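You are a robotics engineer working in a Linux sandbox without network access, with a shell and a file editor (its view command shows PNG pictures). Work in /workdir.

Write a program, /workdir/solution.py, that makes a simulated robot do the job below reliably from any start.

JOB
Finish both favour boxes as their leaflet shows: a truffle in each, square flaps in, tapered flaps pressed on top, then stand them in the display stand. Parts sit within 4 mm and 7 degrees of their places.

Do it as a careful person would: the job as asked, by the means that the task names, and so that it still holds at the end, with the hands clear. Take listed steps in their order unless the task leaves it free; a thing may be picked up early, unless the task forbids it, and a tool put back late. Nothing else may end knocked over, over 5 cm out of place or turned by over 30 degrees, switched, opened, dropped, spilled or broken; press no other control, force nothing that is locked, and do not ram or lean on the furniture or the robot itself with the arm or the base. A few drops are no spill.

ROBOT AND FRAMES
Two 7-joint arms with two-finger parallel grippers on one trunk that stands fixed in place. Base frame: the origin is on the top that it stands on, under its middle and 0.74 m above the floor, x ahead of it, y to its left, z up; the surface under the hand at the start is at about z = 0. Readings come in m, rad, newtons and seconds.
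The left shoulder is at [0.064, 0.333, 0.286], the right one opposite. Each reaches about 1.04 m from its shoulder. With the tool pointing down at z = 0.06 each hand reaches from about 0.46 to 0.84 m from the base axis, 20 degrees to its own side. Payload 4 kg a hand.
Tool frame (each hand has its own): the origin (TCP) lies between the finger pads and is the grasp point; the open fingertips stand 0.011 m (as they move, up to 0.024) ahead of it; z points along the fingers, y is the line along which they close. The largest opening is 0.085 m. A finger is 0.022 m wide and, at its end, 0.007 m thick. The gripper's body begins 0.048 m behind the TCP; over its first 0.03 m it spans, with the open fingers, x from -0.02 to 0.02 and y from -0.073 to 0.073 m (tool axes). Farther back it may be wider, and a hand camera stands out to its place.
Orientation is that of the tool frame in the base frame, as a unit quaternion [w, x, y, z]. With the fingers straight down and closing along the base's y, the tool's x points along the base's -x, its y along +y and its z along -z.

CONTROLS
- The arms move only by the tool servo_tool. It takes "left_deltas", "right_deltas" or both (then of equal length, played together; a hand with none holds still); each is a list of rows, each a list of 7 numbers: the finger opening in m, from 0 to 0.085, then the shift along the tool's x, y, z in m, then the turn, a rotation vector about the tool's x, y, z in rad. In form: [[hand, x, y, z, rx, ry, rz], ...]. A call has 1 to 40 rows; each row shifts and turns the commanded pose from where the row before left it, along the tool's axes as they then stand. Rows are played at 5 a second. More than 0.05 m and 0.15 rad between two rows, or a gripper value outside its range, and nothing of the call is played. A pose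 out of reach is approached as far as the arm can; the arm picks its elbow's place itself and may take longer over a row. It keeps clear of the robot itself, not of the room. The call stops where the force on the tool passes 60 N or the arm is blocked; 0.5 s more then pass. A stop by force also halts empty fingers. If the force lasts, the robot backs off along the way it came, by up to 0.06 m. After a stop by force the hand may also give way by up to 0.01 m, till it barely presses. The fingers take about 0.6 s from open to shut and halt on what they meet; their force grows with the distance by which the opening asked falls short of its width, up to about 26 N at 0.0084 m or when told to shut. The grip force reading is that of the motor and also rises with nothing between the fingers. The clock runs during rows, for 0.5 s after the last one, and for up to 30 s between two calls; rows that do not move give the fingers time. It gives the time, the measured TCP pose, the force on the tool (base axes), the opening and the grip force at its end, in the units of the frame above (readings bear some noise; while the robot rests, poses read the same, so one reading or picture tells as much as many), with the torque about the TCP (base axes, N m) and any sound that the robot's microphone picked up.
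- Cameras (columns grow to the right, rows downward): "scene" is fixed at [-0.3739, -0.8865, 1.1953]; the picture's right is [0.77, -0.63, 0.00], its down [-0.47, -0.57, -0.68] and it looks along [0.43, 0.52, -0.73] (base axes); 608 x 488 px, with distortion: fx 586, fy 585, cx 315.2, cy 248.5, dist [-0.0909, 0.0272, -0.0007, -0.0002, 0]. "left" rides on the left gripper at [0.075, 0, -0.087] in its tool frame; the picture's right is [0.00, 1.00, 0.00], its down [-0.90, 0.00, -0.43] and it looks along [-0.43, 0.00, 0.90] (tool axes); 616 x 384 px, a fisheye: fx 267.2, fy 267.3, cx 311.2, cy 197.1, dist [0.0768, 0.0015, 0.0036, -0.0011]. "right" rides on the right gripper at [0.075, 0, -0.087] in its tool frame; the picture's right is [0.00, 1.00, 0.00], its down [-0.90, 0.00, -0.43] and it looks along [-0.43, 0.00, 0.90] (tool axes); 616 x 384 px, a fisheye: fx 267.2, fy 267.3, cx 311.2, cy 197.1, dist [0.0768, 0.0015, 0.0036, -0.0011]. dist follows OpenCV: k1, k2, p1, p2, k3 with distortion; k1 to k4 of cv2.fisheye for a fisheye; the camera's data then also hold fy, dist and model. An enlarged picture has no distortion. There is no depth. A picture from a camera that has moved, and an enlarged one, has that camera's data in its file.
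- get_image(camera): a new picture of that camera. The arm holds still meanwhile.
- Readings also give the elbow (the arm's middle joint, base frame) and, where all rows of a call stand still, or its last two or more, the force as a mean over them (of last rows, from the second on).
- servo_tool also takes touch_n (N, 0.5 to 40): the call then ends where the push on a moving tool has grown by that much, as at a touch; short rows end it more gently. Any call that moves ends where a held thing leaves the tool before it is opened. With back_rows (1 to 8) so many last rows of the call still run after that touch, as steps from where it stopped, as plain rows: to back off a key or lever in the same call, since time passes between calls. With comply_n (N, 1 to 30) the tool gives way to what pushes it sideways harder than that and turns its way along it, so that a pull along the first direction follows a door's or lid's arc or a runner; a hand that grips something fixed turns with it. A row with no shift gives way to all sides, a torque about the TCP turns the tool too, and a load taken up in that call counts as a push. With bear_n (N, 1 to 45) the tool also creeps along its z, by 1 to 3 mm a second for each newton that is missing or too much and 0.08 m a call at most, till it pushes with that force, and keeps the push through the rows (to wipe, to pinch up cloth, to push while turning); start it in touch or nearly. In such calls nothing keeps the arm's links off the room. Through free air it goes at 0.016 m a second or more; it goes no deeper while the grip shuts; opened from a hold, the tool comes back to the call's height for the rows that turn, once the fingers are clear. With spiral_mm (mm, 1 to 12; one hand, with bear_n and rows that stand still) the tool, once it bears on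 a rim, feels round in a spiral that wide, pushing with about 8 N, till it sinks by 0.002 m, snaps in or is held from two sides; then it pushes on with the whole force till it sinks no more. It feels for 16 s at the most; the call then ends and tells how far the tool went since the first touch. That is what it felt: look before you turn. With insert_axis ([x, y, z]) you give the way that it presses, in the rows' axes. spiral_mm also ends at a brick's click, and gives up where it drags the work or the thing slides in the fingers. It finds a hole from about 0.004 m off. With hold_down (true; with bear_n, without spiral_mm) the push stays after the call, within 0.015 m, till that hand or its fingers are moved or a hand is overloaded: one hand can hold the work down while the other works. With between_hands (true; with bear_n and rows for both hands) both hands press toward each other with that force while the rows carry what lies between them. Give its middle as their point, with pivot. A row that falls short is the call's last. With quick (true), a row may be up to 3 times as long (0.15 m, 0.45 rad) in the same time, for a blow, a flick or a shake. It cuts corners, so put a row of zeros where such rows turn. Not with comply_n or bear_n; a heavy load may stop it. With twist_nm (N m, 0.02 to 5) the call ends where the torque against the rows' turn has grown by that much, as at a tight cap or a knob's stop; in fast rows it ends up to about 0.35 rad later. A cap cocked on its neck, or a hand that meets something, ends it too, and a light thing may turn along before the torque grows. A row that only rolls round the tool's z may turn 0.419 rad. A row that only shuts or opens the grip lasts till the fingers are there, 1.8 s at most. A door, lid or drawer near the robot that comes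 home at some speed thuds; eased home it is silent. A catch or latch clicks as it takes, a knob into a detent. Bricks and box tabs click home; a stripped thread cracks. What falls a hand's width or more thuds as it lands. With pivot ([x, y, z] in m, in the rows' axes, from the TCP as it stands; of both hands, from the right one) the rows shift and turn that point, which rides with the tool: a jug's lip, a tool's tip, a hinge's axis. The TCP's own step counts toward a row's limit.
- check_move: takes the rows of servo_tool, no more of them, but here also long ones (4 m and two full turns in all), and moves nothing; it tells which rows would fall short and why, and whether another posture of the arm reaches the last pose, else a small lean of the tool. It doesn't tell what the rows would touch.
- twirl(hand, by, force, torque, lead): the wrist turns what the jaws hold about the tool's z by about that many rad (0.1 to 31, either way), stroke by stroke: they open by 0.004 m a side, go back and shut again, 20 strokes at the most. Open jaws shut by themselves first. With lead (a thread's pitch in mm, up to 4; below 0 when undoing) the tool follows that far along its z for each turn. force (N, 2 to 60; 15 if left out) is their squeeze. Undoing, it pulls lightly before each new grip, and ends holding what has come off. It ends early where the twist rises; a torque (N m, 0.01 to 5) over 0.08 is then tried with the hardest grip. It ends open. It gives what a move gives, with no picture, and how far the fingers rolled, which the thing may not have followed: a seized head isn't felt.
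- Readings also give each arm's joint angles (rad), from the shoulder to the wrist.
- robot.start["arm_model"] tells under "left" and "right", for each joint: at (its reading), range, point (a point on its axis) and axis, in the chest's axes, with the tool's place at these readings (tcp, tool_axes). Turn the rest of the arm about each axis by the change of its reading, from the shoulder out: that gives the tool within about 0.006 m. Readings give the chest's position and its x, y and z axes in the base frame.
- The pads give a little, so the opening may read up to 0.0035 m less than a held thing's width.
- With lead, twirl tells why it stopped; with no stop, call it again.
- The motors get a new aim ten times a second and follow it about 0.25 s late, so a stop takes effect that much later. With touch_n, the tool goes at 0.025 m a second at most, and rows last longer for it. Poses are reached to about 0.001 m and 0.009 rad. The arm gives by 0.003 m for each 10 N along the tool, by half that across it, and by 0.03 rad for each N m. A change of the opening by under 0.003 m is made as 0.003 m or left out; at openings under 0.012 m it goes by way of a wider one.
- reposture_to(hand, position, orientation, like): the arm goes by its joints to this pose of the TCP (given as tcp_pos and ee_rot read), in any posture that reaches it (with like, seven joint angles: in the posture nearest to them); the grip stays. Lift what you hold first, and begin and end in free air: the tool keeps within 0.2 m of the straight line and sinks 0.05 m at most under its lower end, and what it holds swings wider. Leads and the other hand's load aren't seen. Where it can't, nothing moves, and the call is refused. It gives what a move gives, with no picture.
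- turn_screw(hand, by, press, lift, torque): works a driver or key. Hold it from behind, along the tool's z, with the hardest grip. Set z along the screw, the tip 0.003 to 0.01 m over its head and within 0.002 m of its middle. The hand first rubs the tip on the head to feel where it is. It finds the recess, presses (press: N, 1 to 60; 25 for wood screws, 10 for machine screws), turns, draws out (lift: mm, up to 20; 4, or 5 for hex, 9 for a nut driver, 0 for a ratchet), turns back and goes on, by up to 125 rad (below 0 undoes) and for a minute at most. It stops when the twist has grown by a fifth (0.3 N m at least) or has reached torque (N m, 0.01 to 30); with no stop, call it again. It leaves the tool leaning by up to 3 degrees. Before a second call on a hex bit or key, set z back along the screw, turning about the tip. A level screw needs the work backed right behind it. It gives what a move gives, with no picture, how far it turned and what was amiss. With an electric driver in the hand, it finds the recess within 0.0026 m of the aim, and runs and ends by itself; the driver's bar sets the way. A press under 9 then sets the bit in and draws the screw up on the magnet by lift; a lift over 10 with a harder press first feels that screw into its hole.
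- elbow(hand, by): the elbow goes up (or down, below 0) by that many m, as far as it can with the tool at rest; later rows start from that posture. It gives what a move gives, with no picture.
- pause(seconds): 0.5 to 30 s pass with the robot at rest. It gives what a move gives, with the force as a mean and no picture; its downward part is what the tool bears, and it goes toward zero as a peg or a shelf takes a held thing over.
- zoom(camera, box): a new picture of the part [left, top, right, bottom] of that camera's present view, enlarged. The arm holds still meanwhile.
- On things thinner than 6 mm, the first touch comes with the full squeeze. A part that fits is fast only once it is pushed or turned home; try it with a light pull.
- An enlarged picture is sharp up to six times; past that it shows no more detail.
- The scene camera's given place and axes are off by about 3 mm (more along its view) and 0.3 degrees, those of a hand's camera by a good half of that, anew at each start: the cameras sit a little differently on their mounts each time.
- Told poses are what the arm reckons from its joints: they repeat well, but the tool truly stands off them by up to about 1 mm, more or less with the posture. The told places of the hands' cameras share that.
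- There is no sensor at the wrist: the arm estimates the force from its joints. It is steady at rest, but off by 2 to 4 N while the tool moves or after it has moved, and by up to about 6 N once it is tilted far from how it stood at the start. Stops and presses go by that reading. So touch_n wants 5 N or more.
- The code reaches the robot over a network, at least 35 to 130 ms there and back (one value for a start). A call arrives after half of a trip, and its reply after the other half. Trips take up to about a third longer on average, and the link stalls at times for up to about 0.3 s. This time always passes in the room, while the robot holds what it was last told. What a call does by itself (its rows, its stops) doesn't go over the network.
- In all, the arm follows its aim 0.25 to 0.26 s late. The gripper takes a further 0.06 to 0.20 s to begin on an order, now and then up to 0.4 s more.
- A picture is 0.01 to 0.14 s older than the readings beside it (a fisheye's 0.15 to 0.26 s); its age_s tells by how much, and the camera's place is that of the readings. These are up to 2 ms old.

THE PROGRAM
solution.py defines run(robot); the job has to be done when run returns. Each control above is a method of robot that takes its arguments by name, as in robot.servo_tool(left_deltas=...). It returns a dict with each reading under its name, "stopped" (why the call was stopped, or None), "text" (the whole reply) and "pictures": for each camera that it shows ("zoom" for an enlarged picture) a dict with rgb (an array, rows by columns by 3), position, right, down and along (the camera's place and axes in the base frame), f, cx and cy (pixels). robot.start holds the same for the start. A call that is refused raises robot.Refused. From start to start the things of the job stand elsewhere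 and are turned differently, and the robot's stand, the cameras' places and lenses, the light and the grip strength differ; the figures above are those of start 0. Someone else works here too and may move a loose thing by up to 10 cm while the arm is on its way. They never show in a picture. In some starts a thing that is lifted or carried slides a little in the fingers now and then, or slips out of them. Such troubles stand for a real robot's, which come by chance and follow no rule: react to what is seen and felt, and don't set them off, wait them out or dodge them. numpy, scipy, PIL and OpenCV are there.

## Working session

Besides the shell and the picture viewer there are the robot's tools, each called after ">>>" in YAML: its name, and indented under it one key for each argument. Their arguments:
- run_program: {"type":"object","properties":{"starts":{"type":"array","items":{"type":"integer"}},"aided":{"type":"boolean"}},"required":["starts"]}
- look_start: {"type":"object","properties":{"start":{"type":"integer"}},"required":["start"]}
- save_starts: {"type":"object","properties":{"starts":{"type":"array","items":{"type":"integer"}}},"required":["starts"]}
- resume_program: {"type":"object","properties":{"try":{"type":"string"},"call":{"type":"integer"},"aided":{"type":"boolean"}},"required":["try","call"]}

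Start 0 reads:
t: 0.0
left_tcp_pos: [0.3683, -0.0754, 0.3529]
left_ee_rot: [0.001, 0.001, 1.0, -0.001]
left_ft_force: [0.0, 0.0, 0.0]
left_moment: [0.0, 0.0, 0.0]
left_gripper_width: 0.0852
left_grasp_force: 0.0
left_joint angles: [0.93, 0.478, 0.023, 1.082, -0.01, 1.578, 2.234]
left_elbow: [0.1801, 0.178, 0.6592]
right_tcp_pos: [0.418, -0.612, 0.2806]
right_ee_rot: [0.0, 0.0, 1.0, 0.0]
right_ft_force: [0.0, 0.0, 0.0]
right_moment: [0.0, 0.0, 0.0]
right_gripper_width: 0.0852
right_grasp_force: 0.0
right_joint angles: [-0.476, 0.375, 0.283, 1.487, -0.106, 1.295, -2.372]
right_elbow: [0.1959, -0.4071, 0.6771]
chest position: [-0.0001, -0.0001, 0.2858]
chest axes: [[1.0, 0.0, 0.0], [0.0, 1.0, 0.0], [0.0, 0.0, 1.0]]
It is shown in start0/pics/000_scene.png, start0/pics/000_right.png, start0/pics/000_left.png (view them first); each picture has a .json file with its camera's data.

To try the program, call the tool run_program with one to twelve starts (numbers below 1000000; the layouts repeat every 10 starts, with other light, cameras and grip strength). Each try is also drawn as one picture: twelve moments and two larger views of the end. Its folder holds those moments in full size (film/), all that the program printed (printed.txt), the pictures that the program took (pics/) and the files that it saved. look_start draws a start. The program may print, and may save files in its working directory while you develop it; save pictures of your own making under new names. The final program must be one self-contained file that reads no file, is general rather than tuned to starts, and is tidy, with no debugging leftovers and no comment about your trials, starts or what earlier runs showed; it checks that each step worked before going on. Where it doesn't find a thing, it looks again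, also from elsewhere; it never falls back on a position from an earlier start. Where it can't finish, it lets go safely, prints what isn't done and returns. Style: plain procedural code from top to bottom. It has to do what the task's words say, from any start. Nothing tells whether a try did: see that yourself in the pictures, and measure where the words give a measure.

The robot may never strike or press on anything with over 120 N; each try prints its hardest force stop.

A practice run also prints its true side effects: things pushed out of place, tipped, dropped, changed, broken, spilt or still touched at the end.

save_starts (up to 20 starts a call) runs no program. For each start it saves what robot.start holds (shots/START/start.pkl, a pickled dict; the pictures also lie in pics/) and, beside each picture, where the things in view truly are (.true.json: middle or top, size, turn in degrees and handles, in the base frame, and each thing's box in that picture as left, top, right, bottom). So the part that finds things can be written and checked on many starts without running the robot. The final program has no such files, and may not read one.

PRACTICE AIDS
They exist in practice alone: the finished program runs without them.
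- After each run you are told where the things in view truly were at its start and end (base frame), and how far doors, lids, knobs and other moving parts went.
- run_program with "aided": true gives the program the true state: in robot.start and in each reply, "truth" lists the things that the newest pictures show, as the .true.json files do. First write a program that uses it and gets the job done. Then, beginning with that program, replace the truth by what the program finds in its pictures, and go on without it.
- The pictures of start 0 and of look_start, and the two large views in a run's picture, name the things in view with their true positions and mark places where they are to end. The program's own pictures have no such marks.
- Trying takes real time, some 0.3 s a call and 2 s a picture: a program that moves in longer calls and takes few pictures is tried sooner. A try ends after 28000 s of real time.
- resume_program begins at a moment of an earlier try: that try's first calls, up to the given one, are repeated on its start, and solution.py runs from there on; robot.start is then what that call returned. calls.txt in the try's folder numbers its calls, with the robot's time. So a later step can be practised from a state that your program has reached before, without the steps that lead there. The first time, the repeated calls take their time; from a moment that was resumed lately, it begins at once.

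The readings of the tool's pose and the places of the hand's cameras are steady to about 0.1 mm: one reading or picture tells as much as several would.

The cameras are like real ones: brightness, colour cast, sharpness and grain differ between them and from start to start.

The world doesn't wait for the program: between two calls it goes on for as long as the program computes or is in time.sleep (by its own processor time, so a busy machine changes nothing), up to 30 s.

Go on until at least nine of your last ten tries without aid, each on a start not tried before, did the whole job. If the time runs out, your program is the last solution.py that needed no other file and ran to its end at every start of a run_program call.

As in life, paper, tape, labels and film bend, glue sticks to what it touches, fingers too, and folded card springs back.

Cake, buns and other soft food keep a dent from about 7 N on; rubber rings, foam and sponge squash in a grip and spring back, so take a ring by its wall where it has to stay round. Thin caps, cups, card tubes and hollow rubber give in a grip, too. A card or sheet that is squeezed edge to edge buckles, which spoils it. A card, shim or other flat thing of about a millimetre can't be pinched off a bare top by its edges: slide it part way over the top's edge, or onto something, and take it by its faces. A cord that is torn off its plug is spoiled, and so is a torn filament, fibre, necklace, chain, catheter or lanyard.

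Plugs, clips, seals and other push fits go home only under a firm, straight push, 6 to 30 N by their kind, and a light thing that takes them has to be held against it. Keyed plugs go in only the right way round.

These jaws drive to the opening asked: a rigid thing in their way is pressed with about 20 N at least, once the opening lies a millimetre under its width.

```bash
cd /workdir; ls -laR . | head -50; cat start0/pics/*.json; nproc; python3 -c "import cv2,scipy,numpy,sys;print(cv2.__version__,scipy.__version__,numpy.__version__,sys.version)"
```

```text
.:
total 16
drwxr-xr-x  4 agent agent 4096 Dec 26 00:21 .
drwxr-xr-x 22 root  root  4096 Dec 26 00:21 ..
drwxr-xr-x  2 agent agent 4096 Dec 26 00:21 pics
drwxr-xr-x  3 agent agent 4096 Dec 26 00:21 start0

./pics:
total 8
drwxr-xr-x 2 agent agent 4096 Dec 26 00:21 .
drwxr-xr-x 4 agent agent 4096 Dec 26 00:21 ..

./start0:
total 12
drwxr-xr-x 3 agent agent 4096 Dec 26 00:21 .
drwxr-xr-x 4 agent agent 4096 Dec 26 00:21 ..
drwxr-xr-x 2 agent agent 4096 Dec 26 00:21 pics

./start0/pics:
total 1176
drwxr-xr-x 2 agent agent   4096 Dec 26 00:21 .
drwxr-xr-x 3 agent agent   4096 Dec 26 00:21 ..
-rw-r--r-- 1 agent agent    271 Jan  1  1970 000_left.json
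-rw-r--r-- 1 agent agent 414412 Jan  1  1970 000_left.png
-rw-r--r-- 1 agent agent    273 Jan  1  1970 000_right.json
-rw-r--r-- 1 agent agent 281438 Jan  1  1970 000_right.png
-rw-r--r-- 1 agent agent    278 Jan  1  1970 000_scene.json
-rw-r--r-- 1 agent agent 481204 Jan  1  1970 000_scene.png
{"position": [0.2925, -0.0762, 0.4395], "right": [0.0029, 1.0, -0.002], "down": [0.9019, -0.0017, 0.432], "along": [0.432, -0.0031, -0.9019], "f": 267.2, "cx": 311.2, "cy": 197.1, "fy": 267.3, "dist": [0.0768, 0.0015, 0.0036, -0.0011], "model": "fisheye", "age_s": 0.179}{"position": [0.3428, -0.6117, 0.3675], "right": [0.0007, 1.0, 0.0002], "down": [0.9028, -0.0008, 0.4301], "along": [0.4301, -0.0001, -0.9028], "f": 267.2, "cx": 311.2, "cy": 197.1, "fy": 267.3, "dist": [0.0768, 0.0015, 0.0036, -0.0011], "model": "fisheye", "age_s": 0.208}{"position": [-0.3739, -0.8865, 1.1953], "right": [0.7727, -0.6348, 0.0], "down": [-0.4659, -0.5671, -0.6792], "along": [0.4312, 0.5248, -0.734], "f": 586.0, "cx": 315.2, "cy": 248.5, "fy": 585.0, "dist": [-0.0909, 0.0272, -0.0007, -0.0002, 0], "model": "radial", "age_s": 0.11}2
4.12.0 1.16.1 2.3.5 3.13.15 (main, Aug  5 2026, 12:25:43) [GCC 15.3.0]
```

View /workdir/start0/pics/000_scene.png

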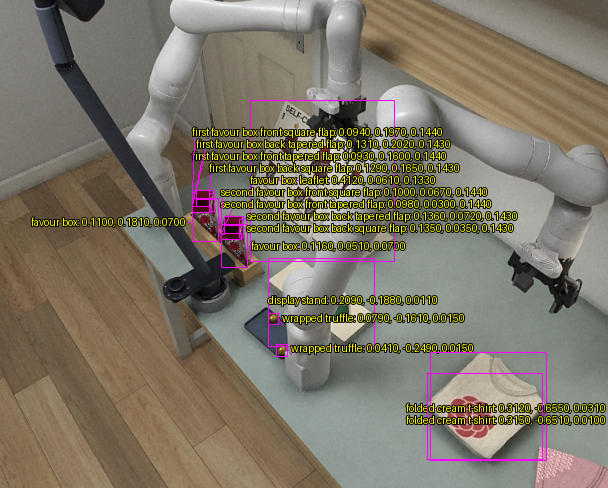

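View /workdir/start0/pics/000_right.png

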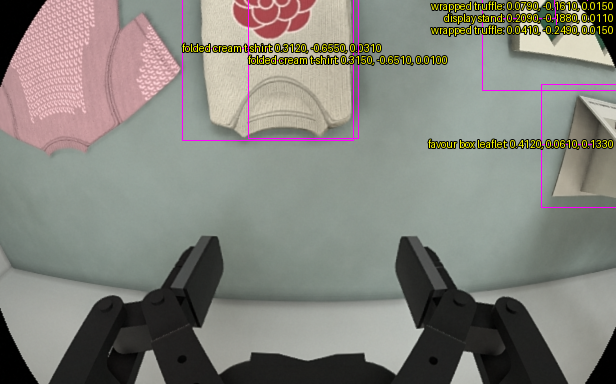

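View /workdir/start0/pics/000_left.png

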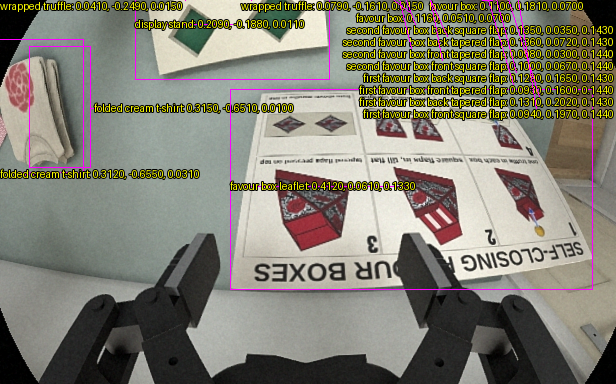

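>>> save_starts:
  starts: [0,1,2,3,4,5,6,7,8,9,10,11,12,13,14,15,16,17,18,19]

```text
shots/0: start.pkl, pics/000_scene.true.json, pics/000_right.true.json, pics/000_left.true.json
shots/1: start.pkl, pics/000_scene.true.json, pics/000_right.true.json, pics/000_left.true.json
shots/2: start.pkl, pics/000_scene.true.json, pics/000_right.true.json, pics/000_left.true.json
shots/3: start.pkl, pics/000_scene.true.json, pics/000_right.true.json, pics/000_left.true.json
shots/4: start.pkl, pics/000_scene.true.json, pics/000_right.true.json, pics/000_left.true.json
shots/5: start.pkl, pics/000_scene.true.json, pics/000_right.true.json, pics/000_left.true.json
shots/6: start.pkl, pics/000_scene.true.json, pics/000_right.true.json, pics/000_left.true.json
shots/7: start.pkl, pics/000_scene.true.json, pics/000_right.true.json, pics/000_left.true.json
shots/8: start.pkl, pics/000_scene.true.json, pics/000_right.true.json, pics/000_left.true.json
shots/9: start.pkl, pics/000_scene.true.json, pics/000_right.true.json, pics/000_left.true.json
shots/10: start.pkl, pics/000_scene.true.json, pics/000_right.true.json, pics/000_left.true.json
shots/11: start.pkl, pics/000_scene.true.json, pics/000_right.true.json, pics/000_left.true.json
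shots/12: start.pkl, pics/000_scene.true.json, pics/000_right.true.json, pics/000_left.true.json
shots/13: start.pkl, pics/000_scene.true.json, pics/000_right.true.json, pics/000_left.true.json
shots/14: start.pkl, pics/000_scene.true.json, pics/000_right.true.json, pics/000_left.true.json
shots/15: start.pkl, pics/000_scene.true.json, pics/000_right.true.json, pics/000_left.true.json
shots/16: start.pkl, pics/000_scene.true.json, pics/000_right.true.json, pics/000_left.true.json
shots/17: start.pkl, pics/000_scene.true.json, pics/000_right.true.json, pics/000_left.true.json
shots/18: start.pkl, pics/000_scene.true.json, pics/000_right.true.json, pics/000_left.true.json
shots/19: start.pkl, pics/000_scene.true.json, pics/000_right.true.json, pics/000_left.true.json
```

>>> look_start:
  start: 1

```text
t: 0.0
left_tcp_pos: [0.3761, -0.0074, 0.3154]
left_ee_rot: [0.001, 0.0, 1.0, -0.002]
left_ft_force: [0.0, 0.0, 0.0]
left_moment: [0.0, 0.0, 0.0]
left_gripper_width: 0.0853
left_grasp_force: 0.1
left_joint angles: [0.846, 0.368, 0.047, 1.374, -0.019, 1.398, 2.344]
left_elbow: [0.164, 0.2201, 0.678]
right_tcp_pos: [0.4012, -0.4672, 0.3521]
right_ee_rot: [0.0, -0.001, 1.0, -0.001]
right_ft_force: [0.0, 0.0, 0.0]
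right_moment: [0.0, 0.0, 0.0]
right_gripper_width: 0.0853
right_grasp_force: 0.1
right_joint angles: [0.515, 0.195, 1.108, 1.595, -0.175, 1.459, -2.534]
right_elbow: [0.141, -0.295, 0.6973]
chest position: [-0.0, 0.0002, 0.2857]
chest axes: [[1.0, 0.0004, 0.0], [-0.0004, 1.0, 0.0], [0.0, 0.0, 1.0]]
pictures: runs/002_start1/pics/000_scene.png, runs/002_start1/pics/000_right.png, runs/002_start1/pics/000_left.png
```

```bash
cd /workdir; ls shots/0/pics; cat shots/0/pics/000_scene.true.json; python3 -c "
import pickle
s=pickle.load(open('shots/0/start.pkl','rb'))
for k,v in s.items():
    if k=='pictures':
        for c,p in v.items(): print(c,{a:(b.shape if hasattr(b,'shape') and b.ndim>1 else b) for a,b in p.items()})
    else: print(k,v)
"
python3 -c "
from PIL import Image
ims=[Image.open(f'shots/{i}/pics/000_scene.png') for i in range(10)]
W=Image.new('RGB',(608*3,488*2))
for i in range(6): W.paste(ims[i],(608*(i%3),488*(i//3)))
W.save('pics/m0.png')
W=Image.new('RGB',(608*2,488*2))
for i in range(4): W.paste(ims[6+i],(608*(i%2),488*(i//2)))
W.save('pics/m1.png')
"
```

```text
000_left.json
000_left.png
000_left.true.json
000_right.json
000_right.png
000_right.true.json
000_scene.json
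000_scene.png
000_scene.true.json
{"time_s": 0.0, "things": [{"name": "display stand", "centre": [0.209, -0.188, 0.011], "size": [0.27, 0.11, 0.021], "yaw": -84.0, "tilt": 0, "foot_top_z": [0.0, 0.021], "box": [268, 258, 374, 346]}, {"name": "favour box", "centre": [0.11, 0.181, 0.07], "size": [0.1, 0.071, 0.123], "yaw": -87.0, "tilt": 179, "foot_top_z": [0.007, 0.132], "box": [192, 198, 218, 241]}, {"name": "wrapped truffle", "centre": [0.079, -0.161, 0.015], "size": [0.025, 0.024, 0.022], "yaw": -96.0, "tilt": 0, "foot_top_z": [0.004, 0.026], "box": [268, 313, 278, 324]}, {"name": "favour box", "centre": [0.116, 0.051, 0.07], "size": [0.1, 0.071, 0.123], "yaw": -87.0, "tilt": 179, "foot_top_z": [0.007, 0.132], "box": [221, 224, 247, 267]}, {"name": "wrapped truffle", "centre": [0.041, -0.249, 0.015], "size": [0.025, 0.024, 0.022], "yaw": 18.0, "tilt": 0, "foot_top_z": [0.004, 0.026], "box": [276, 344, 287, 356]}, {"name": "folded cream t-shirt", "centre": [0.312, -0.655, 0.031], "size": [0.189, 0.229, 0.021], "yaw": -89.0, "tilt": 0, "foot_top_z": [0.018, 0.043], "box": [430, 352, 546, 460]}, {"name": "folded cream t-shirt", "centre": [0.315, -0.651, 0.01], "size": [0.189, 0.229, 0.021], "yaw": -91.0, "tilt": 0, "foot_top_z": [-0.002, 0.022], "box": [427, 373, 542, 459]}, {"name": "favour box leaflet", "centre": [0.412, 0.061, 0.133], "size": [0.42, 0.193, 0.265], "yaw": -89.0, "tilt": 0, "foot_top_z": [0.0, 0.265], "box": [250, 100, 394, 261]}, {"name": "second favour box back square flap", "centre": [0.135, 0.035, 0.143], "handles": [[0.134, 0.036, 0.15]], "moves": "turns", "axis": [-0.67, -0.74, 0.02], "pivot": [0.135, 0.034, 0.13], "now": 6.0, "shut_open": [90.0, 6.0], "box": [239, 219, 243, 237]}, {"name": "second favour box back tapered flap", "centre": [0.136, 0.072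, 0.143], "handles": [[0.138, 0.073, 0.15]], "moves": "turns", "axis": [0.74, -0.68, -0.02], "pivot": [0.134, 0.069, 0.131], "now": -15.0, "shut_open": [90.0, -15.0], "box": [224, 216, 243, 225]}, {"name": "second favour box front tapered flap", "centre": [0.098, 0.03, 0.144], "handles": [[0.097, 0.029, 0.151]], "moves": "turns", "axis": [-0.74, 0.68, 0.02], "pivot": [0.1, 0.033, 0.132], "now": -16.0, "shut_open": [90.0, -16.0], "box": [221, 233, 241, 239]}, {"name": "second favour box front square flap", "centre": [0.1, 0.067, 0.144], "handles": [[0.101, 0.066, 0.151]], "moves": "turns", "axis": [0.67, 0.74, -0.02], "pivot": [0.099, 0.068, 0.131], "now": 5.0, "shut_open": [90.0, 5.0], "box": [221, 219, 224, 234]}, {"name": "first favour box back square flap", "centre": [0.129, 0.165, 0.143], "handles": [[0.128, 0.166, 0.15]], "moves": "turns", "axis": [-0.67, -0.74, 0.02], "pivot": [0.129, 0.164, 0.13], "now": 6.0, "shut_open": [90.0, 6.0], "box": [209, 193, 214, 211]}, {"name": "first favour box front tapered flap", "centre": [0.093, 0.16, 0.144], "handles": [[0.091, 0.159, 0.151]], "moves": "turns", "axis": [-0.74, 0.68, 0.02], "pivot": [0.095, 0.162, 0.132], "now": -16.0, "shut_open": [90.0, -16.0], "box": [192, 206, 211, 212]}, {"name": "first favour box back tapered flap", "centre": [0.131, 0.202, 0.143], "handles": [[0.132, 0.203, 0.15]], "moves": "turns", "axis": [0.74, -0.68, -0.02], "pivot": [0.128, 0.199, 0.131], "now": -15.0, "shut_open": [90.0, -15.0], "box": [196, 190, 214, 199]}, {"name": "first favour box front square flap", "centre": [0.094, 0.197, 0.144], "handles": [[0.095, 0.196, 0.151]], "moves": "turns", "axis": [0.67, 0.74, -0.02], "pivot": [0.093, 0.197, 0.131], "now": 5.0, "shut_open": [90.0, 5.0], "box": [192, 192, 196, 206]}]}stopped None
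text t: 0.0
left_tcp_pos: [0.3683, -0.0754, 0.3529]
left_ee_rot: [0.001, 0.001, 1.0, -0.001]
left_ft_force: [0.0, 0.0, 0.0]
left_moment: [0.0, 0.0, 0.0]
left_gripper_width: 0.0852
left_grasp_force: 0.0
left_joint angles: [0.93, 0.478, 0.023, 1.082, -0.01, 1.578, 2.234]
left_elbow: [0.1801, 0.178, 0.6592]
right_tcp_pos: [0.418, -0.612, 0.2806]
right_ee_rot: [0.0, 0.0, 1.0, 0.0]
right_ft_force: [0.0, 0.0, 0.0]
right_moment: [0.0, 0.0, 0.0]
right_gripper_width: 0.0852
right_grasp_force: 0.0
right_joint angles: [-0.476, 0.375, 0.283, 1.487, -0.106, 1.295, -2.372]
right_elbow: [0.1959, -0.4071, 0.6771]
chest position: [-0.0001, -0.0001, 0.2858]
chest axes: [[1.0, 0.0, 0.0], [0.0, 1.0, 0.0], [0.0, 0.0, 1.0]]
t 0.0
left_tcp_pos [0.3683, -0.0754, 0.3529]
left_ee_rot [0.001, 0.001, 1.0, -0.001]
left_ft_force [0.0, 0.0, 0.0]
left_moment [0.0, 0.0, 0.0]
left_gripper_width 0.0852
left_grasp_force 0.0
left_joint angles [0.93, 0.478, 0.023, 1.082, -0.01, 1.578, 2.234]
left_elbow [0.1801, 0.178, 0.6592]
right_tcp_pos [0.418, -0.612, 0.2806]
right_ee_rot [0.0, 0.0, 1.0, 0.0]
right_ft_force [0.0, 0.0, 0.0]
right_moment [0.0, 0.0, 0.0]
right_gripper_width 0.0852
right_grasp_force 0.0
right_joint angles [-0.476, 0.375, 0.283, 1.487, -0.106, 1.295, -2.372]
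right_elbow [0.1959, -0.4071, 0.6771]
chest position [-0.0001, -0.0001, 0.2858]
chest axes [[1.0, 0.0, 0.0], [0.0, 1.0, 0.0], [0.0, 0.0, 1.0]]
scene {'position': array([-0.3739, -0.8865,  1.1953]), 'right': array([ 0.7727, -0.6348,  0.    ]), 'down': array([-0.4659, -0.5671, -0.6792]), 'along': array([ 0.4312,  0.5248, -0.734 ]), 'f': 586.0, 'cx': 315.2, 'cy': 248.5, 'fy': 585.0, 'dist': array([-0.0909,  0.0272, -0.0007, -0.0002,  0.    ]), 'model': 'radial', 'age_s': 0.11, 'rgb': (488, 608, 3)}
right {'position': array([ 0.3428, -0.6117,  0.3675]), 'right': array([7.e-04, 1.e+00, 2.e-04]), 'down': array([ 9.028e-01, -8.000e-04,  4.301e-01]), 'along': array([ 4.301e-01, -1.000e-04, -9.028e-01]), 'f': 267.2, 'cx': 311.2, 'cy': 197.1, 'fy': 267.3, 'dist': array([ 0.0768,  0.0015,  0.0036, -0.0011]), 'model': 'fisheye', 'age_s': 0.208, 'rgb': (384, 616, 3)}
left {'position': array([ 0.2925, -0.0762,  0.4395]), 'right': array([ 0.0029,  1.    , -0.002 ]), 'down': array([ 0.9019, -0.0017,  0.432 ]), 'along': array([ 0.432 , -0.0031, -0.9019]), 'f': 267.2, 'cx': 311.2, 'cy': 197.1, 'fy': 267.3, 'dist': array([ 0.0768,  0.0015,  0.0036, -0.0011]), 'model': 'fisheye', 'age_s': 0.179, 'rgb': (384, 616, 3)}
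arm_model {'left': {'at': [0.93061, 0.47892, 0.02286, 1.08176, -0.0103, 1.5783, 2.23367], 'range': [[-3.05433, 3.05433], [-2.19911, 2.19911], [-3.05433, 3.05433], [0.03491, 2.53073], [-3.05433, 3.05433], [-2.04204, 2.04204], [-3.05433, 3.05433]], 'point': [[0.06, 0.33, -0.1283], [0.0643, 0.3332, 0.0], [0.1273, 0.2593, 0.1867], [0.1802, 0.1776, 0.3734], [0.3031, 0.0091, 0.3755], [0.3679, -0.0746, 0.3765], [0.3681, -0.0751, 0.2091]], 'axis': [[0.0, 0.0, -1.0], [0.8019, 0.5974, 0.0], [0.2753, -0.3695, 0.8875], [0.7896, 0.6136, 0.0106], [0.6135, -0.7896, 0.0102], [0.7897, 0.6135, 0.0002], [0.0018, -0.0019, -1.0]], 'slides': [False, False, False, False, False, False, False], 'tcp': [0.3683, -0.0753, 0.067], 'tool_axes': [[-1.0, 0.0024, -0.0018], [0.0024, 1.0, -0.0019], [0.0018, -0.0019, -1.0]]}, 'right': {'at': [-0.47578, 0.37594, 0.28309, 1.4865, -0.10664, 1.29469, -2.3726], 'range': [[-3.05433, 3.05433], [-2.19911, 2.19911], [-3.05433, 3.05433], [0.03491, 2.53073], [-3.05433, 3.05433], [-2.04204, 2.04204], [-3.05433, 3.05433]], 'point': [[0.06, -0.33, -0.1283], [0.0575, -0.3348, 0.0], [0.1233, -0.3758, 0.1957], [0.1962, -0.4065, 0.3907], [0.3446, -0.5413, 0.3332], [0.4179, -0.6121, 0.3043], [0.418, -0.6119, 0.1368]], 'axis': [[0.0, 0.0, 1.0], [0.458, 0.889, 0.0], [-0.3264, 0.1682, -0.9301], [0.6707, 0.7346, -0.1025], [-0.6912, 0.6691, 0.273], [0.6955, 0.7185, -0.0002], [0.0004, -0.0001, 1.0]], 'slides': [False, False, False, False, False, False, False], 'tcp': [0.4179, -0.6119, -0.0052], 'tool_axes': [[-1.0, 0.0001, 0.0004], [0.0001, 1.0, 0.0001], [-0.0004, 0.0001, -1.0]]}}
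```

View /workdir/pics/m0.png

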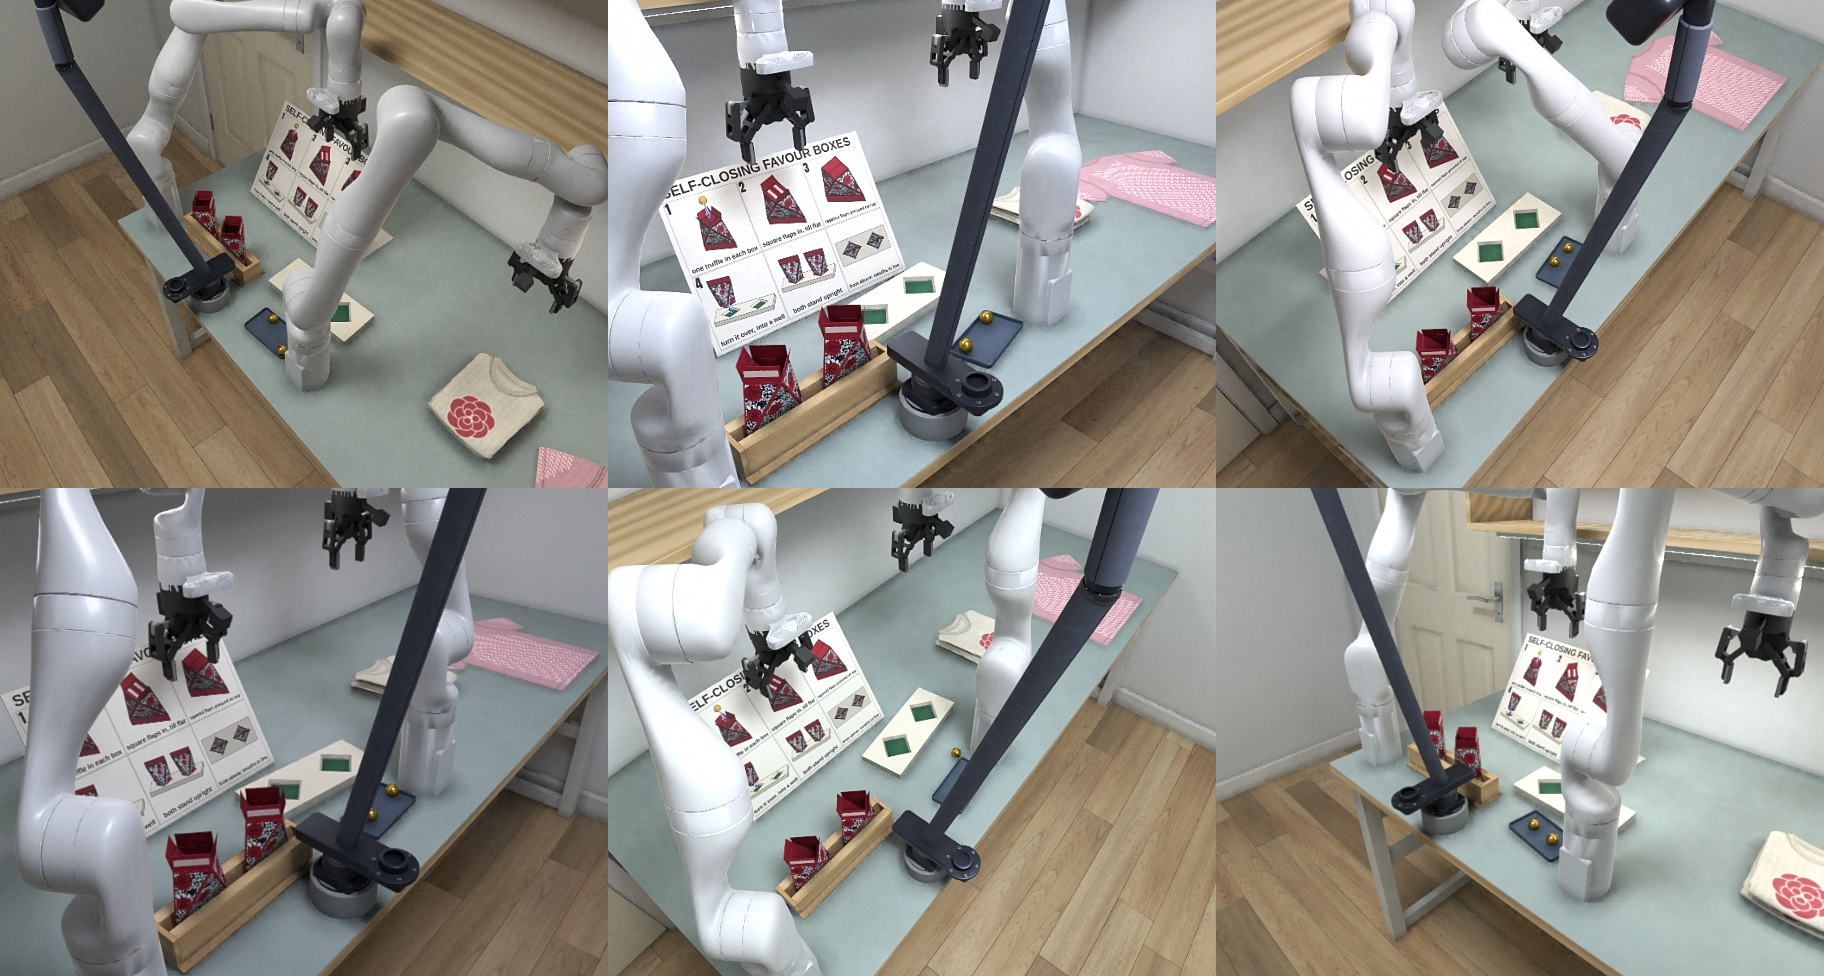

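View /workdir/pics/m1.png

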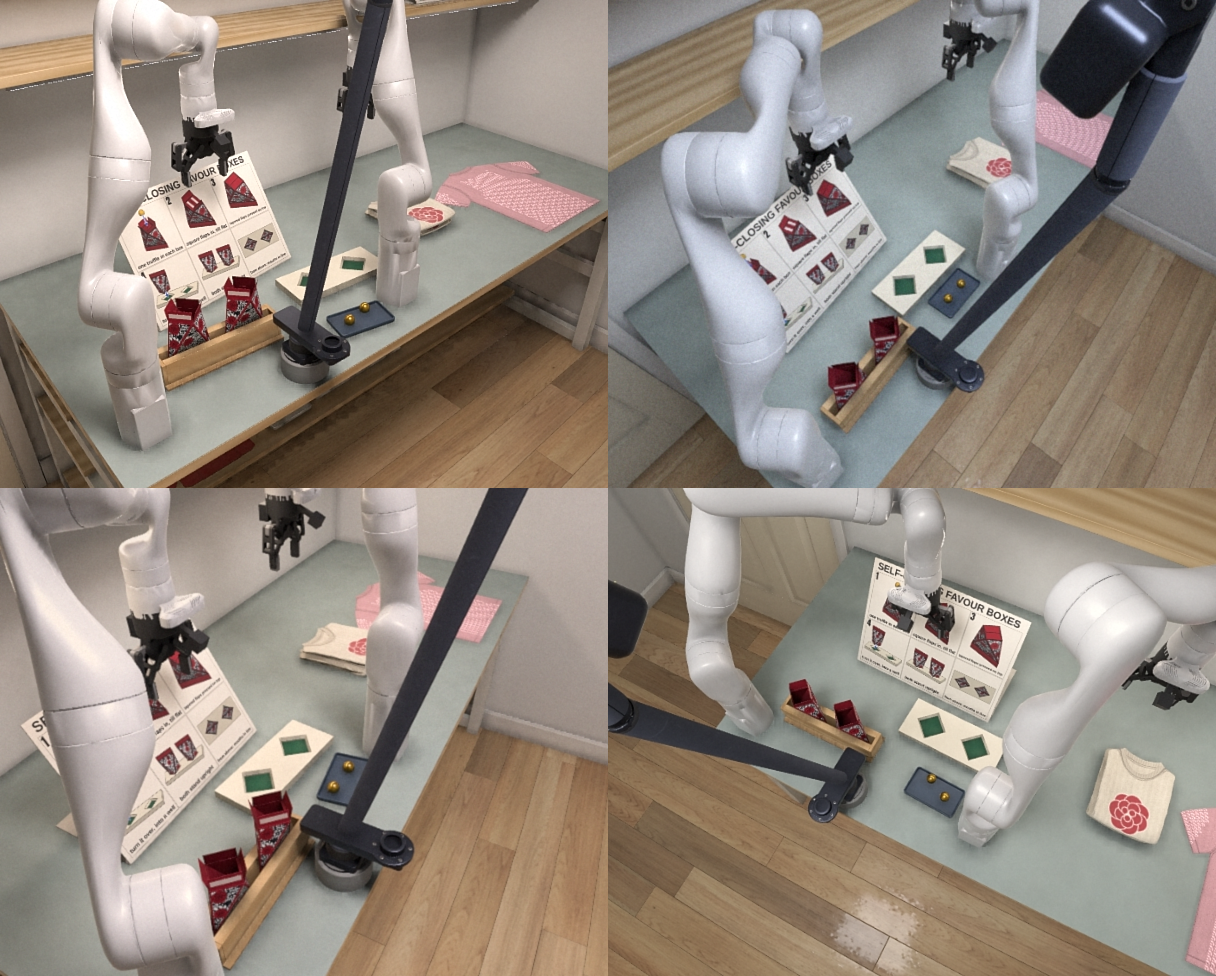

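```bash
cd /workdir; python3 -c "
import json,pickle
for i in range(20):
    print('---',i)
    s=pickle.load(open(f'shots/{i}/start.pkl','rb'))
    print(s['left_tcp_pos'],s['right_tcp_pos'],s['chest position'], s['pictures']['scene']['position'], s['arm_model']['left']['point'][0], s['arm_model']['right']['point'][0])
    seen={}
    for c in ['scene','left','right']:
        for t in json.load(open(f'shots/{i}/pics/000_{c}.true.json'))['things']:
            seen[(t['name'],tuple(t['centre']))]=t
    for k in sorted(seen):
        t=seen[k]
        if 'flap' in k[0]: 
            if i<2: print('  ',k,t['axis'],t['pivot'],t['now'],t['shut_open'],t['handles'])
        elif 'shirt' not in k[0]: print('  ',k,t['size'],t['yaw'],t['tilt'],t['foot_top_z'])
    if i==11: break
"
```

```text
--- 0
[0.3683, -0.0754, 0.3529] [0.418, -0.612, 0.2806] [-0.0001, -0.0001, 0.2858] [-0.3739 -0.8865  1.1953] [0.06, 0.33, -0.1283] [0.06, -0.33, -0.1283]
   ('display stand', (0.209, -0.188, 0.011)) [0.27, 0.11, 0.021] -84.0 0 [0.0, 0.021]
   ('favour box', (0.11, 0.181, 0.07)) [0.1, 0.071, 0.123] -87.0 179 [0.007, 0.132]
   ('favour box', (0.116, 0.051, 0.07)) [0.1, 0.071, 0.123] -87.0 179 [0.007, 0.132]
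   ('favour box leaflet', (0.412, 0.061, 0.133)) [0.42, 0.193, 0.265] -89.0 0 [0.0, 0.265]
   ('first favour box back square flap', (0.129, 0.165, 0.143)) [-0.67, -0.74, 0.02] [0.129, 0.164, 0.13] 6.0 [90.0, 6.0] [[0.128, 0.166, 0.15]]
   ('first favour box back tapered flap', (0.131, 0.202, 0.143)) [0.74, -0.68, -0.02] [0.128, 0.199, 0.131] -15.0 [90.0, -15.0] [[0.132, 0.203, 0.15]]
   ('first favour box front square flap', (0.094, 0.197, 0.144)) [0.67, 0.74, -0.02] [0.093, 0.197, 0.131] 5.0 [90.0, 5.0] [[0.095, 0.196, 0.151]]
   ('first favour box front tapered flap', (0.093, 0.16, 0.144)) [-0.74, 0.68, 0.02] [0.095, 0.162, 0.132] -16.0 [90.0, -16.0] [[0.091, 0.159, 0.151]]
   ('second favour box back square flap', (0.135, 0.035, 0.143)) [-0.67, -0.74, 0.02] [0.135, 0.034, 0.13] 6.0 [90.0, 6.0] [[0.134, 0.036, 0.15]]
   ('second favour box back tapered flap', (0.136, 0.072, 0.143)) [0.74, -0.68, -0.02] [0.134, 0.069, 0.131] -15.0 [90.0, -15.0] [[0.138, 0.073, 0.15]]
   ('second favour box front square flap', (0.1, 0.067, 0.144)) [0.67, 0.74, -0.02] [0.099, 0.068, 0.131] 5.0 [90.0, 5.0] [[0.101, 0.066, 0.151]]
   ('second favour box front tapered flap', (0.098, 0.03, 0.144)) [-0.74, 0.68, 0.02] [0.1, 0.033, 0.132] -16.0 [90.0, -16.0] [[0.097, 0.029, 0.151]]
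   ('wrapped truffle', (0.041, -0.249, 0.015)) [0.025, 0.024, 0.022] 18.0 0 [0.004, 0.026]
   ('wrapped truffle', (0.079, -0.161, 0.015)) [0.025, 0.024, 0.022] -96.0 0 [0.004, 0.026]
--- 1
[0.3761, -0.0074, 0.3154] [0.4012, -0.4672, 0.3521] [-0.0, 0.0002, 0.2857] [-0.4711  0.464   0.6461] [0.06, 0.33, -0.1283] [0.06, -0.33, -0.1283]
   ('display stand', (0.25, -0.147, 0.011)) [0.27, 0.11, 0.021] -85.0 0 [0.0, 0.021]
   ('favour box', (0.113, 0.193, 0.07)) [0.1, 0.071, 0.123] -88.0 179 [0.007, 0.132]
   ('favour box', (0.118, 0.063, 0.07)) [0.1, 0.071, 0.123] -88.0 179 [0.007, 0.132]
   ('favour box leaflet', (0.436, -0.043, 0.133)) [0.42, 0.193, 0.265] -91.0 0 [0.0, 0.265]
   ('first favour box back square flap', (0.132, 0.177, 0.143)) [-0.68, -0.74, 0.02] [0.132, 0.176, 0.13] 6.0 [90.0, 6.0] [[0.131, 0.178, 0.15]]
   ('first favour box back tapered flap', (0.134, 0.214, 0.143)) [0.74, -0.68, -0.02] [0.131, 0.211, 0.131] -15.0 [90.0, -15.0] [[0.135, 0.215, 0.15]]
   ('first favour box front square flap', (0.097, 0.209, 0.144)) [0.68, 0.74, -0.02] [0.096, 0.21, 0.131] 5.0 [90.0, 5.0] [[0.098, 0.208, 0.151]]
   ('first favour box front tapered flap', (0.095, 0.172, 0.144)) [-0.74, 0.68, 0.02] [0.098, 0.175, 0.132] -16.0 [90.0, -16.0] [[0.094, 0.171, 0.151]]
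   ('second favour box back square flap', (0.137, 0.047, 0.143)) [-0.68, -0.74, 0.02] [0.138, 0.047, 0.13] 6.0 [90.0, 6.0] [[0.137, 0.048, 0.15]]
   ('second favour box back tapered flap', (0.139, 0.084, 0.143)) [0.74, -0.68, -0.02] [0.137, 0.081, 0.131] -15.0 [90.0, -15.0] [[0.141, 0.085, 0.15]]
   ('second favour box front square flap', (0.103, 0.079, 0.144)) [0.68, 0.74, -0.02] [0.102, 0.08, 0.131] 5.0 [90.0, 5.0] [[0.103, 0.079, 0.151]]
   ('second favour box front tapered flap', (0.101, 0.042, 0.144)) [-0.74, 0.68, 0.02] [0.103, 0.045, 0.132] -16.0 [90.0, -16.0] [[0.1, 0.041, 0.151]]
   ('wrapped truffle', (0.07, -0.144, 0.015)) [0.025, 0.024, 0.022] 148.0 0 [0.004, 0.026]
   ('wrapped truffle', (0.099, -0.229, 0.015)) [0.025, 0.024, 0.022] 109.0 0 [0.004, 0.026]
--- 2
[0.3752, -0.0302, 0.3112] [0.3772, -0.3907, 0.3096] [0.0001, 0.0001, 0.2858] [-0.3688  0.5138  1.1472] [0.06, 0.33, -0.1283] [0.06, -0.33, -0.1283]
   ('display stand', (0.249, -0.17, 0.011)) [0.27, 0.11, 0.021] -91.0 0 [0.0, 0.021]
   ('favour box', (0.113, 0.061, 0.07)) [0.1, 0.071, 0.123] -94.0 179 [0.007, 0.132]
   ('favour box', (0.122, 0.191, 0.07)) [0.1, 0.071, 0.123] -94.0 179 [0.007, 0.132]
   ('favour box leaflet', (0.44, -0.027, 0.133)) [0.42, 0.193, 0.265] -89.0 0 [0.0, 0.265]
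   ('wrapped truffle', (0.117, -0.179, 0.015)) [0.025, 0.024, 0.022] -80.0 0 [0.004, 0.026]
   ('wrapped truffle', (0.118, -0.231, 0.015)) [0.025, 0.024, 0.022] -156.0 0 [0.004, 0.026]
--- 3
[0.3714, -0.0607, 0.2469] [0.4004, -0.5347, 0.3266] [0.0001, 0.0, 0.286] [-0.3698  0.5146  0.6571] [0.06, 0.33, -0.1283] [0.06, -0.33, -0.1283]
   ('box cradle', (0.11, 0.11, 0.029)) [0.276, 0.08, 0.058] -90.0 0 [0.0, 0.058]
   ('display stand', (0.219, -0.187, 0.011)) [0.27, 0.11, 0.021] -99.0 0 [0.0, 0.021]
   ('favour box', (0.111, 0.045, 0.07)) [0.1, 0.071, 0.123] -90.0 179 [0.007, 0.132]
   ('favour box', (0.111, 0.175, 0.07)) [0.1, 0.071, 0.123] -90.0 179 [0.007, 0.132]
   ('favour box leaflet', (0.422, 0.009, 0.133)) [0.42, 0.193, 0.265] -91.0 0 [0.0, 0.265]
   ('wrapped truffle', (0.069, -0.168, 0.015)) [0.025, 0.024, 0.022] -47.0 0 [0.004, 0.026]
   ('wrapped truffle', (0.078, -0.251, 0.015)) [0.025, 0.024, 0.022] 5.0 0 [0.004, 0.026]
--- 4
[0.3757, -0.0247, 0.2901] [0.3882, -0.4575, 0.3443] [-0.0, 0.0, 0.2857] [-0.2419  0.3376  0.9356] [0.06, 0.33, -0.1283] [0.06, -0.33, -0.1283]
   ('box cradle', (0.148, 0.111, 0.029)) [0.276, 0.08, 0.058] -93.0 0 [0.0, 0.058]
   ('display stand', (0.247, -0.251, 0.011)) [0.27, 0.11, 0.021] -83.0 0 [0.0, 0.021]
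   ('favour box', (0.146, 0.046, 0.07)) [0.1, 0.071, 0.123] -93.0 179 [0.007, 0.132]
   ('favour box', (0.152, 0.176, 0.07)) [0.1, 0.071, 0.123] -93.0 179 [0.007, 0.132]
   ('favour box leaflet', (0.444, -0.047, 0.133)) [0.42, 0.193, 0.265] -94.0 0 [0.0, 0.265]
   ('wrapped truffle', (0.031, -0.179, 0.015)) [0.025, 0.024, 0.022] 20.0 0 [0.004, 0.026]
   ('wrapped truffle', (0.114, -0.265, 0.011)) [0.025, 0.024, 0.022] -160.0 0 [0.0, 0.022]
--- 5
[0.3764, -0.0, 0.344] [0.3636, -0.4569, 0.3357] [0.0, 0.0, 0.286] [-0.4533 -0.6461  0.6352] [0.06, 0.33, -0.1283] [0.06, -0.33, -0.1283]
   ('display stand', (0.226, -0.173, 0.011)) [0.27, 0.11, 0.021] -92.0 0 [0.0, 0.021]
   ('favour box', (0.111, 0.045, 0.07)) [0.1, 0.071, 0.123] -90.0 179 [0.007, 0.132]
   ('favour box', (0.111, 0.175, 0.07)) [0.1, 0.071, 0.123] -90.0 179 [0.007, 0.132]
   ('favour box leaflet', (0.442, 0.015, 0.133)) [0.42, 0.193, 0.265] -95.0 0 [0.0, 0.265]
   ('wrapped truffle', (0.094, -0.222, 0.015)) [0.025, 0.024, 0.022] -20.0 0 [0.004, 0.026]
   ('wrapped truffle', (0.104, -0.164, 0.015)) [0.025, 0.024, 0.022] -60.0 0 [0.004, 0.026]
--- 6
[0.3757, -0.0246, 0.2929] [0.4234, -0.5464, 0.3006] [0.0002, -0.0001, 0.2858] [-0.7319  0.5968  0.849 ] [0.06, 0.33, -0.1283] [0.06, -0.33, -0.1283]
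   ('display stand', (0.211, -0.264, 0.011)) [0.27, 0.11, 0.021] 86.0 0 [0.0, 0.021]
   ('favour box', (0.144, 0.047, 0.07)) [0.1, 0.071, 0.123] -93.0 179 [0.007, 0.132]
   ('favour box', (0.152, 0.177, 0.07)) [0.1, 0.071, 0.123] -93.0 179 [0.007, 0.132]
   ('favour box leaflet', (0.418, -0.022, 0.133)) [0.42, 0.193, 0.265] -82.0 0 [0.0, 0.265]
   ('wrapped truffle', (0.045, -0.166, 0.015)) [0.025, 0.024, 0.022] -62.0 0 [0.004, 0.026]
   ('wrapped truffle', (0.057, -0.224, 0.015)) [0.025, 0.024, 0.022] 151.0 0 [0.004, 0.026]
--- 7
[0.3699, -0.0695, 0.3518] [0.3959, -0.5997, 0.3521] [-0.0002, -0.0, 0.2858] [-0.1948  0.297   0.9684] [0.06, 0.33, -0.1283] [0.06, -0.33, -0.1283]
   ('display stand', (0.206, -0.187, 0.011)) [0.27, 0.11, 0.021] -90.0 0 [0.0, 0.021]
   ('favour box', (0.107, 0.173, 0.07)) [0.1, 0.071, 0.123] -87.0 179 [0.007, 0.132]
   ('favour box', (0.114, 0.043, 0.07)) [0.1, 0.071, 0.123] -87.0 179 [0.007, 0.132]
   ('favour box leaflet', (0.426, 0.004, 0.133)) [0.42, 0.193, 0.265] -84.0 0 [0.0, 0.265]
   ('wrapped truffle', (0.094, -0.225, 0.015)) [0.025, 0.024, 0.022] -10.0 0 [0.004, 0.026]
   ('wrapped truffle', (0.094, -0.166, 0.015)) [0.025, 0.024, 0.022] -50.0 0 [0.004, 0.026]
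--- 8
[0.3726, -0.0487, 0.2488] [0.3913, -0.4896, 0.3144] [0.0, -0.0, 0.2857] [-0.214   0.5032  0.7581] [0.06, 0.33, -0.1283] [0.06, -0.33, -0.1283]
   ('box cradle', (0.109, 0.111, 0.029)) [0.276, 0.08, 0.058] -90.0 0 [0.0, 0.058]
   ('display stand', (0.231, -0.163, 0.011)) [0.27, 0.11, 0.021] -95.0 0 [0.0, 0.021]
   ('favour box', (0.11, 0.046, 0.07)) [0.1, 0.071, 0.123] -90.0 179 [0.007, 0.132]
   ('favour box', (0.11, 0.176, 0.07)) [0.1, 0.071, 0.123] -90.0 179 [0.007, 0.132]
   ('favour box leaflet', (0.431, -0.036, 0.133)) [0.42, 0.193, 0.265] -89.0 0 [0.0, 0.265]
   ('wrapped truffle', (0.096, -0.225, 0.015)) [0.025, 0.024, 0.022] 0.0 0 [0.004, 0.026]
   ('wrapped truffle', (0.098, -0.157, 0.015)) [0.025, 0.024, 0.022] 17.0 0 [0.004, 0.026]
--- 9
[0.3752, -0.0262, 0.2434] [0.3943, -0.5306, 0.3024] [0.0, -0.0002, 0.2859] [-0.1816 -0.3079  1.0462] [0.06, 0.33, -0.1283] [0.06, -0.33, -0.1283]
   ('box cradle', (0.128, 0.121, 0.029)) [0.276, 0.08, 0.058] -90.0 0 [0.0, 0.058]
   ('display stand', (0.246, -0.179, 0.011)) [0.27, 0.11, 0.021] -92.0 0 [0.0, 0.021]
   ('favour box', (0.129, 0.056, 0.07)) [0.1, 0.071, 0.123] -90.0 179 [0.007, 0.132]
   ('favour box', (0.129, 0.186, 0.07)) [0.1, 0.071, 0.123] -90.0 179 [0.007, 0.132]
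   ('favour box leaflet', (0.436, -0.039, 0.133)) [0.42, 0.193, 0.265] -93.0 0 [0.0, 0.265]
   ('truffle tray', (0.092, -0.2, 0.006)) [0.14, 0.08, 0.012] -93.0 0 [0.0, 0.012]
   ('wrapped truffle', (0.09, -0.229, 0.015)) [0.025, 0.024, 0.022] -13.0 0 [0.004, 0.026]
   ('wrapped truffle', (0.118, -0.178, 0.015)) [0.025, 0.024, 0.022] -169.0 0 [0.004, 0.026]
--- 10
[0.3739, -0.0417, 0.2488] [0.3666, -0.4014, 0.3245] [-0.0, -0.0, 0.2859] [-0.186   0.3902  0.8763] [0.06, 0.33, -0.1283] [0.06, -0.33, -0.1283]
   ('box cradle', (0.112, 0.116, 0.029)) [0.276, 0.08, 0.058] -87.0 0 [0.0, 0.058]
   ('display stand', (0.209, -0.188, 0.011)) [0.27, 0.11, 0.021] -84.0 0 [0.0, 0.021]
   ('favour box', (0.11, 0.181, 0.07)) [0.1, 0.071, 0.123] -87.0 179 [0.007, 0.132]
   ('favour box', (0.116, 0.051, 0.07)) [0.1, 0.071, 0.123] -87.0 179 [0.007, 0.132]
   ('favour box leaflet', (0.412, 0.061, 0.133)) [0.42, 0.193, 0.265] -89.0 0 [0.0, 0.265]
   ('wrapped truffle', (0.041, -0.249, 0.015)) [0.025, 0.024, 0.022] 18.0 0 [0.004, 0.026]
   ('wrapped truffle', (0.079, -0.161, 0.015)) [0.025, 0.024, 0.022] -96.0 0 [0.004, 0.026]
--- 11
[0.3752, 0.0242, 0.3222] [0.4012, -0.4153, 0.2969] [0.0002, 0.0, 0.2857] [-0.6131  0.7424  0.7878] [0.06, 0.33, -0.1283] [0.06, -0.33, -0.1283]
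   ('display stand', (0.25, -0.147, 0.011)) [0.27, 0.11, 0.021] -85.0 0 [0.0, 0.021]
   ('favour box', (0.113, 0.193, 0.07)) [0.1, 0.071, 0.123] -88.0 179 [0.007, 0.132]
   ('favour box', (0.118, 0.063, 0.07)) [0.1, 0.071, 0.123] -88.0 179 [0.007, 0.132]
   ('favour box leaflet', (0.436, -0.043, 0.133)) [0.42, 0.193, 0.265] -91.0 0 [0.0, 0.265]
   ('wrapped truffle', (0.07, -0.144, 0.015)) [0.025, 0.024, 0.022] 148.0 0 [0.004, 0.026]
   ('wrapped truffle', (0.099, -0.229, 0.015)) [0.025, 0.024, 0.022] 109.0 0 [0.004, 0.026]
```

```bash
cd /workdir; cat > solution.py <<'EOF'
import numpy as np
from PIL import Image
def run(robot):
    boxes=[[50,120,300,360],[50,150,180,280],[130,140,280,290],[70,240,200,360],[150,200,300,340],[110,290,300,470],[240,240,440,390],[120,330,210,430],[190,290,280,390]]
    for i,b in enumerate(boxes):
        r=robot.zoom(camera="scene",box=b)
        p=r["pictures"]["zoom"]
        print(p["rgb"].shape,{k:v for k,v in p.items() if k!='rgb'})
    print(r["text"])
EOF
```

```text
(no output)
```

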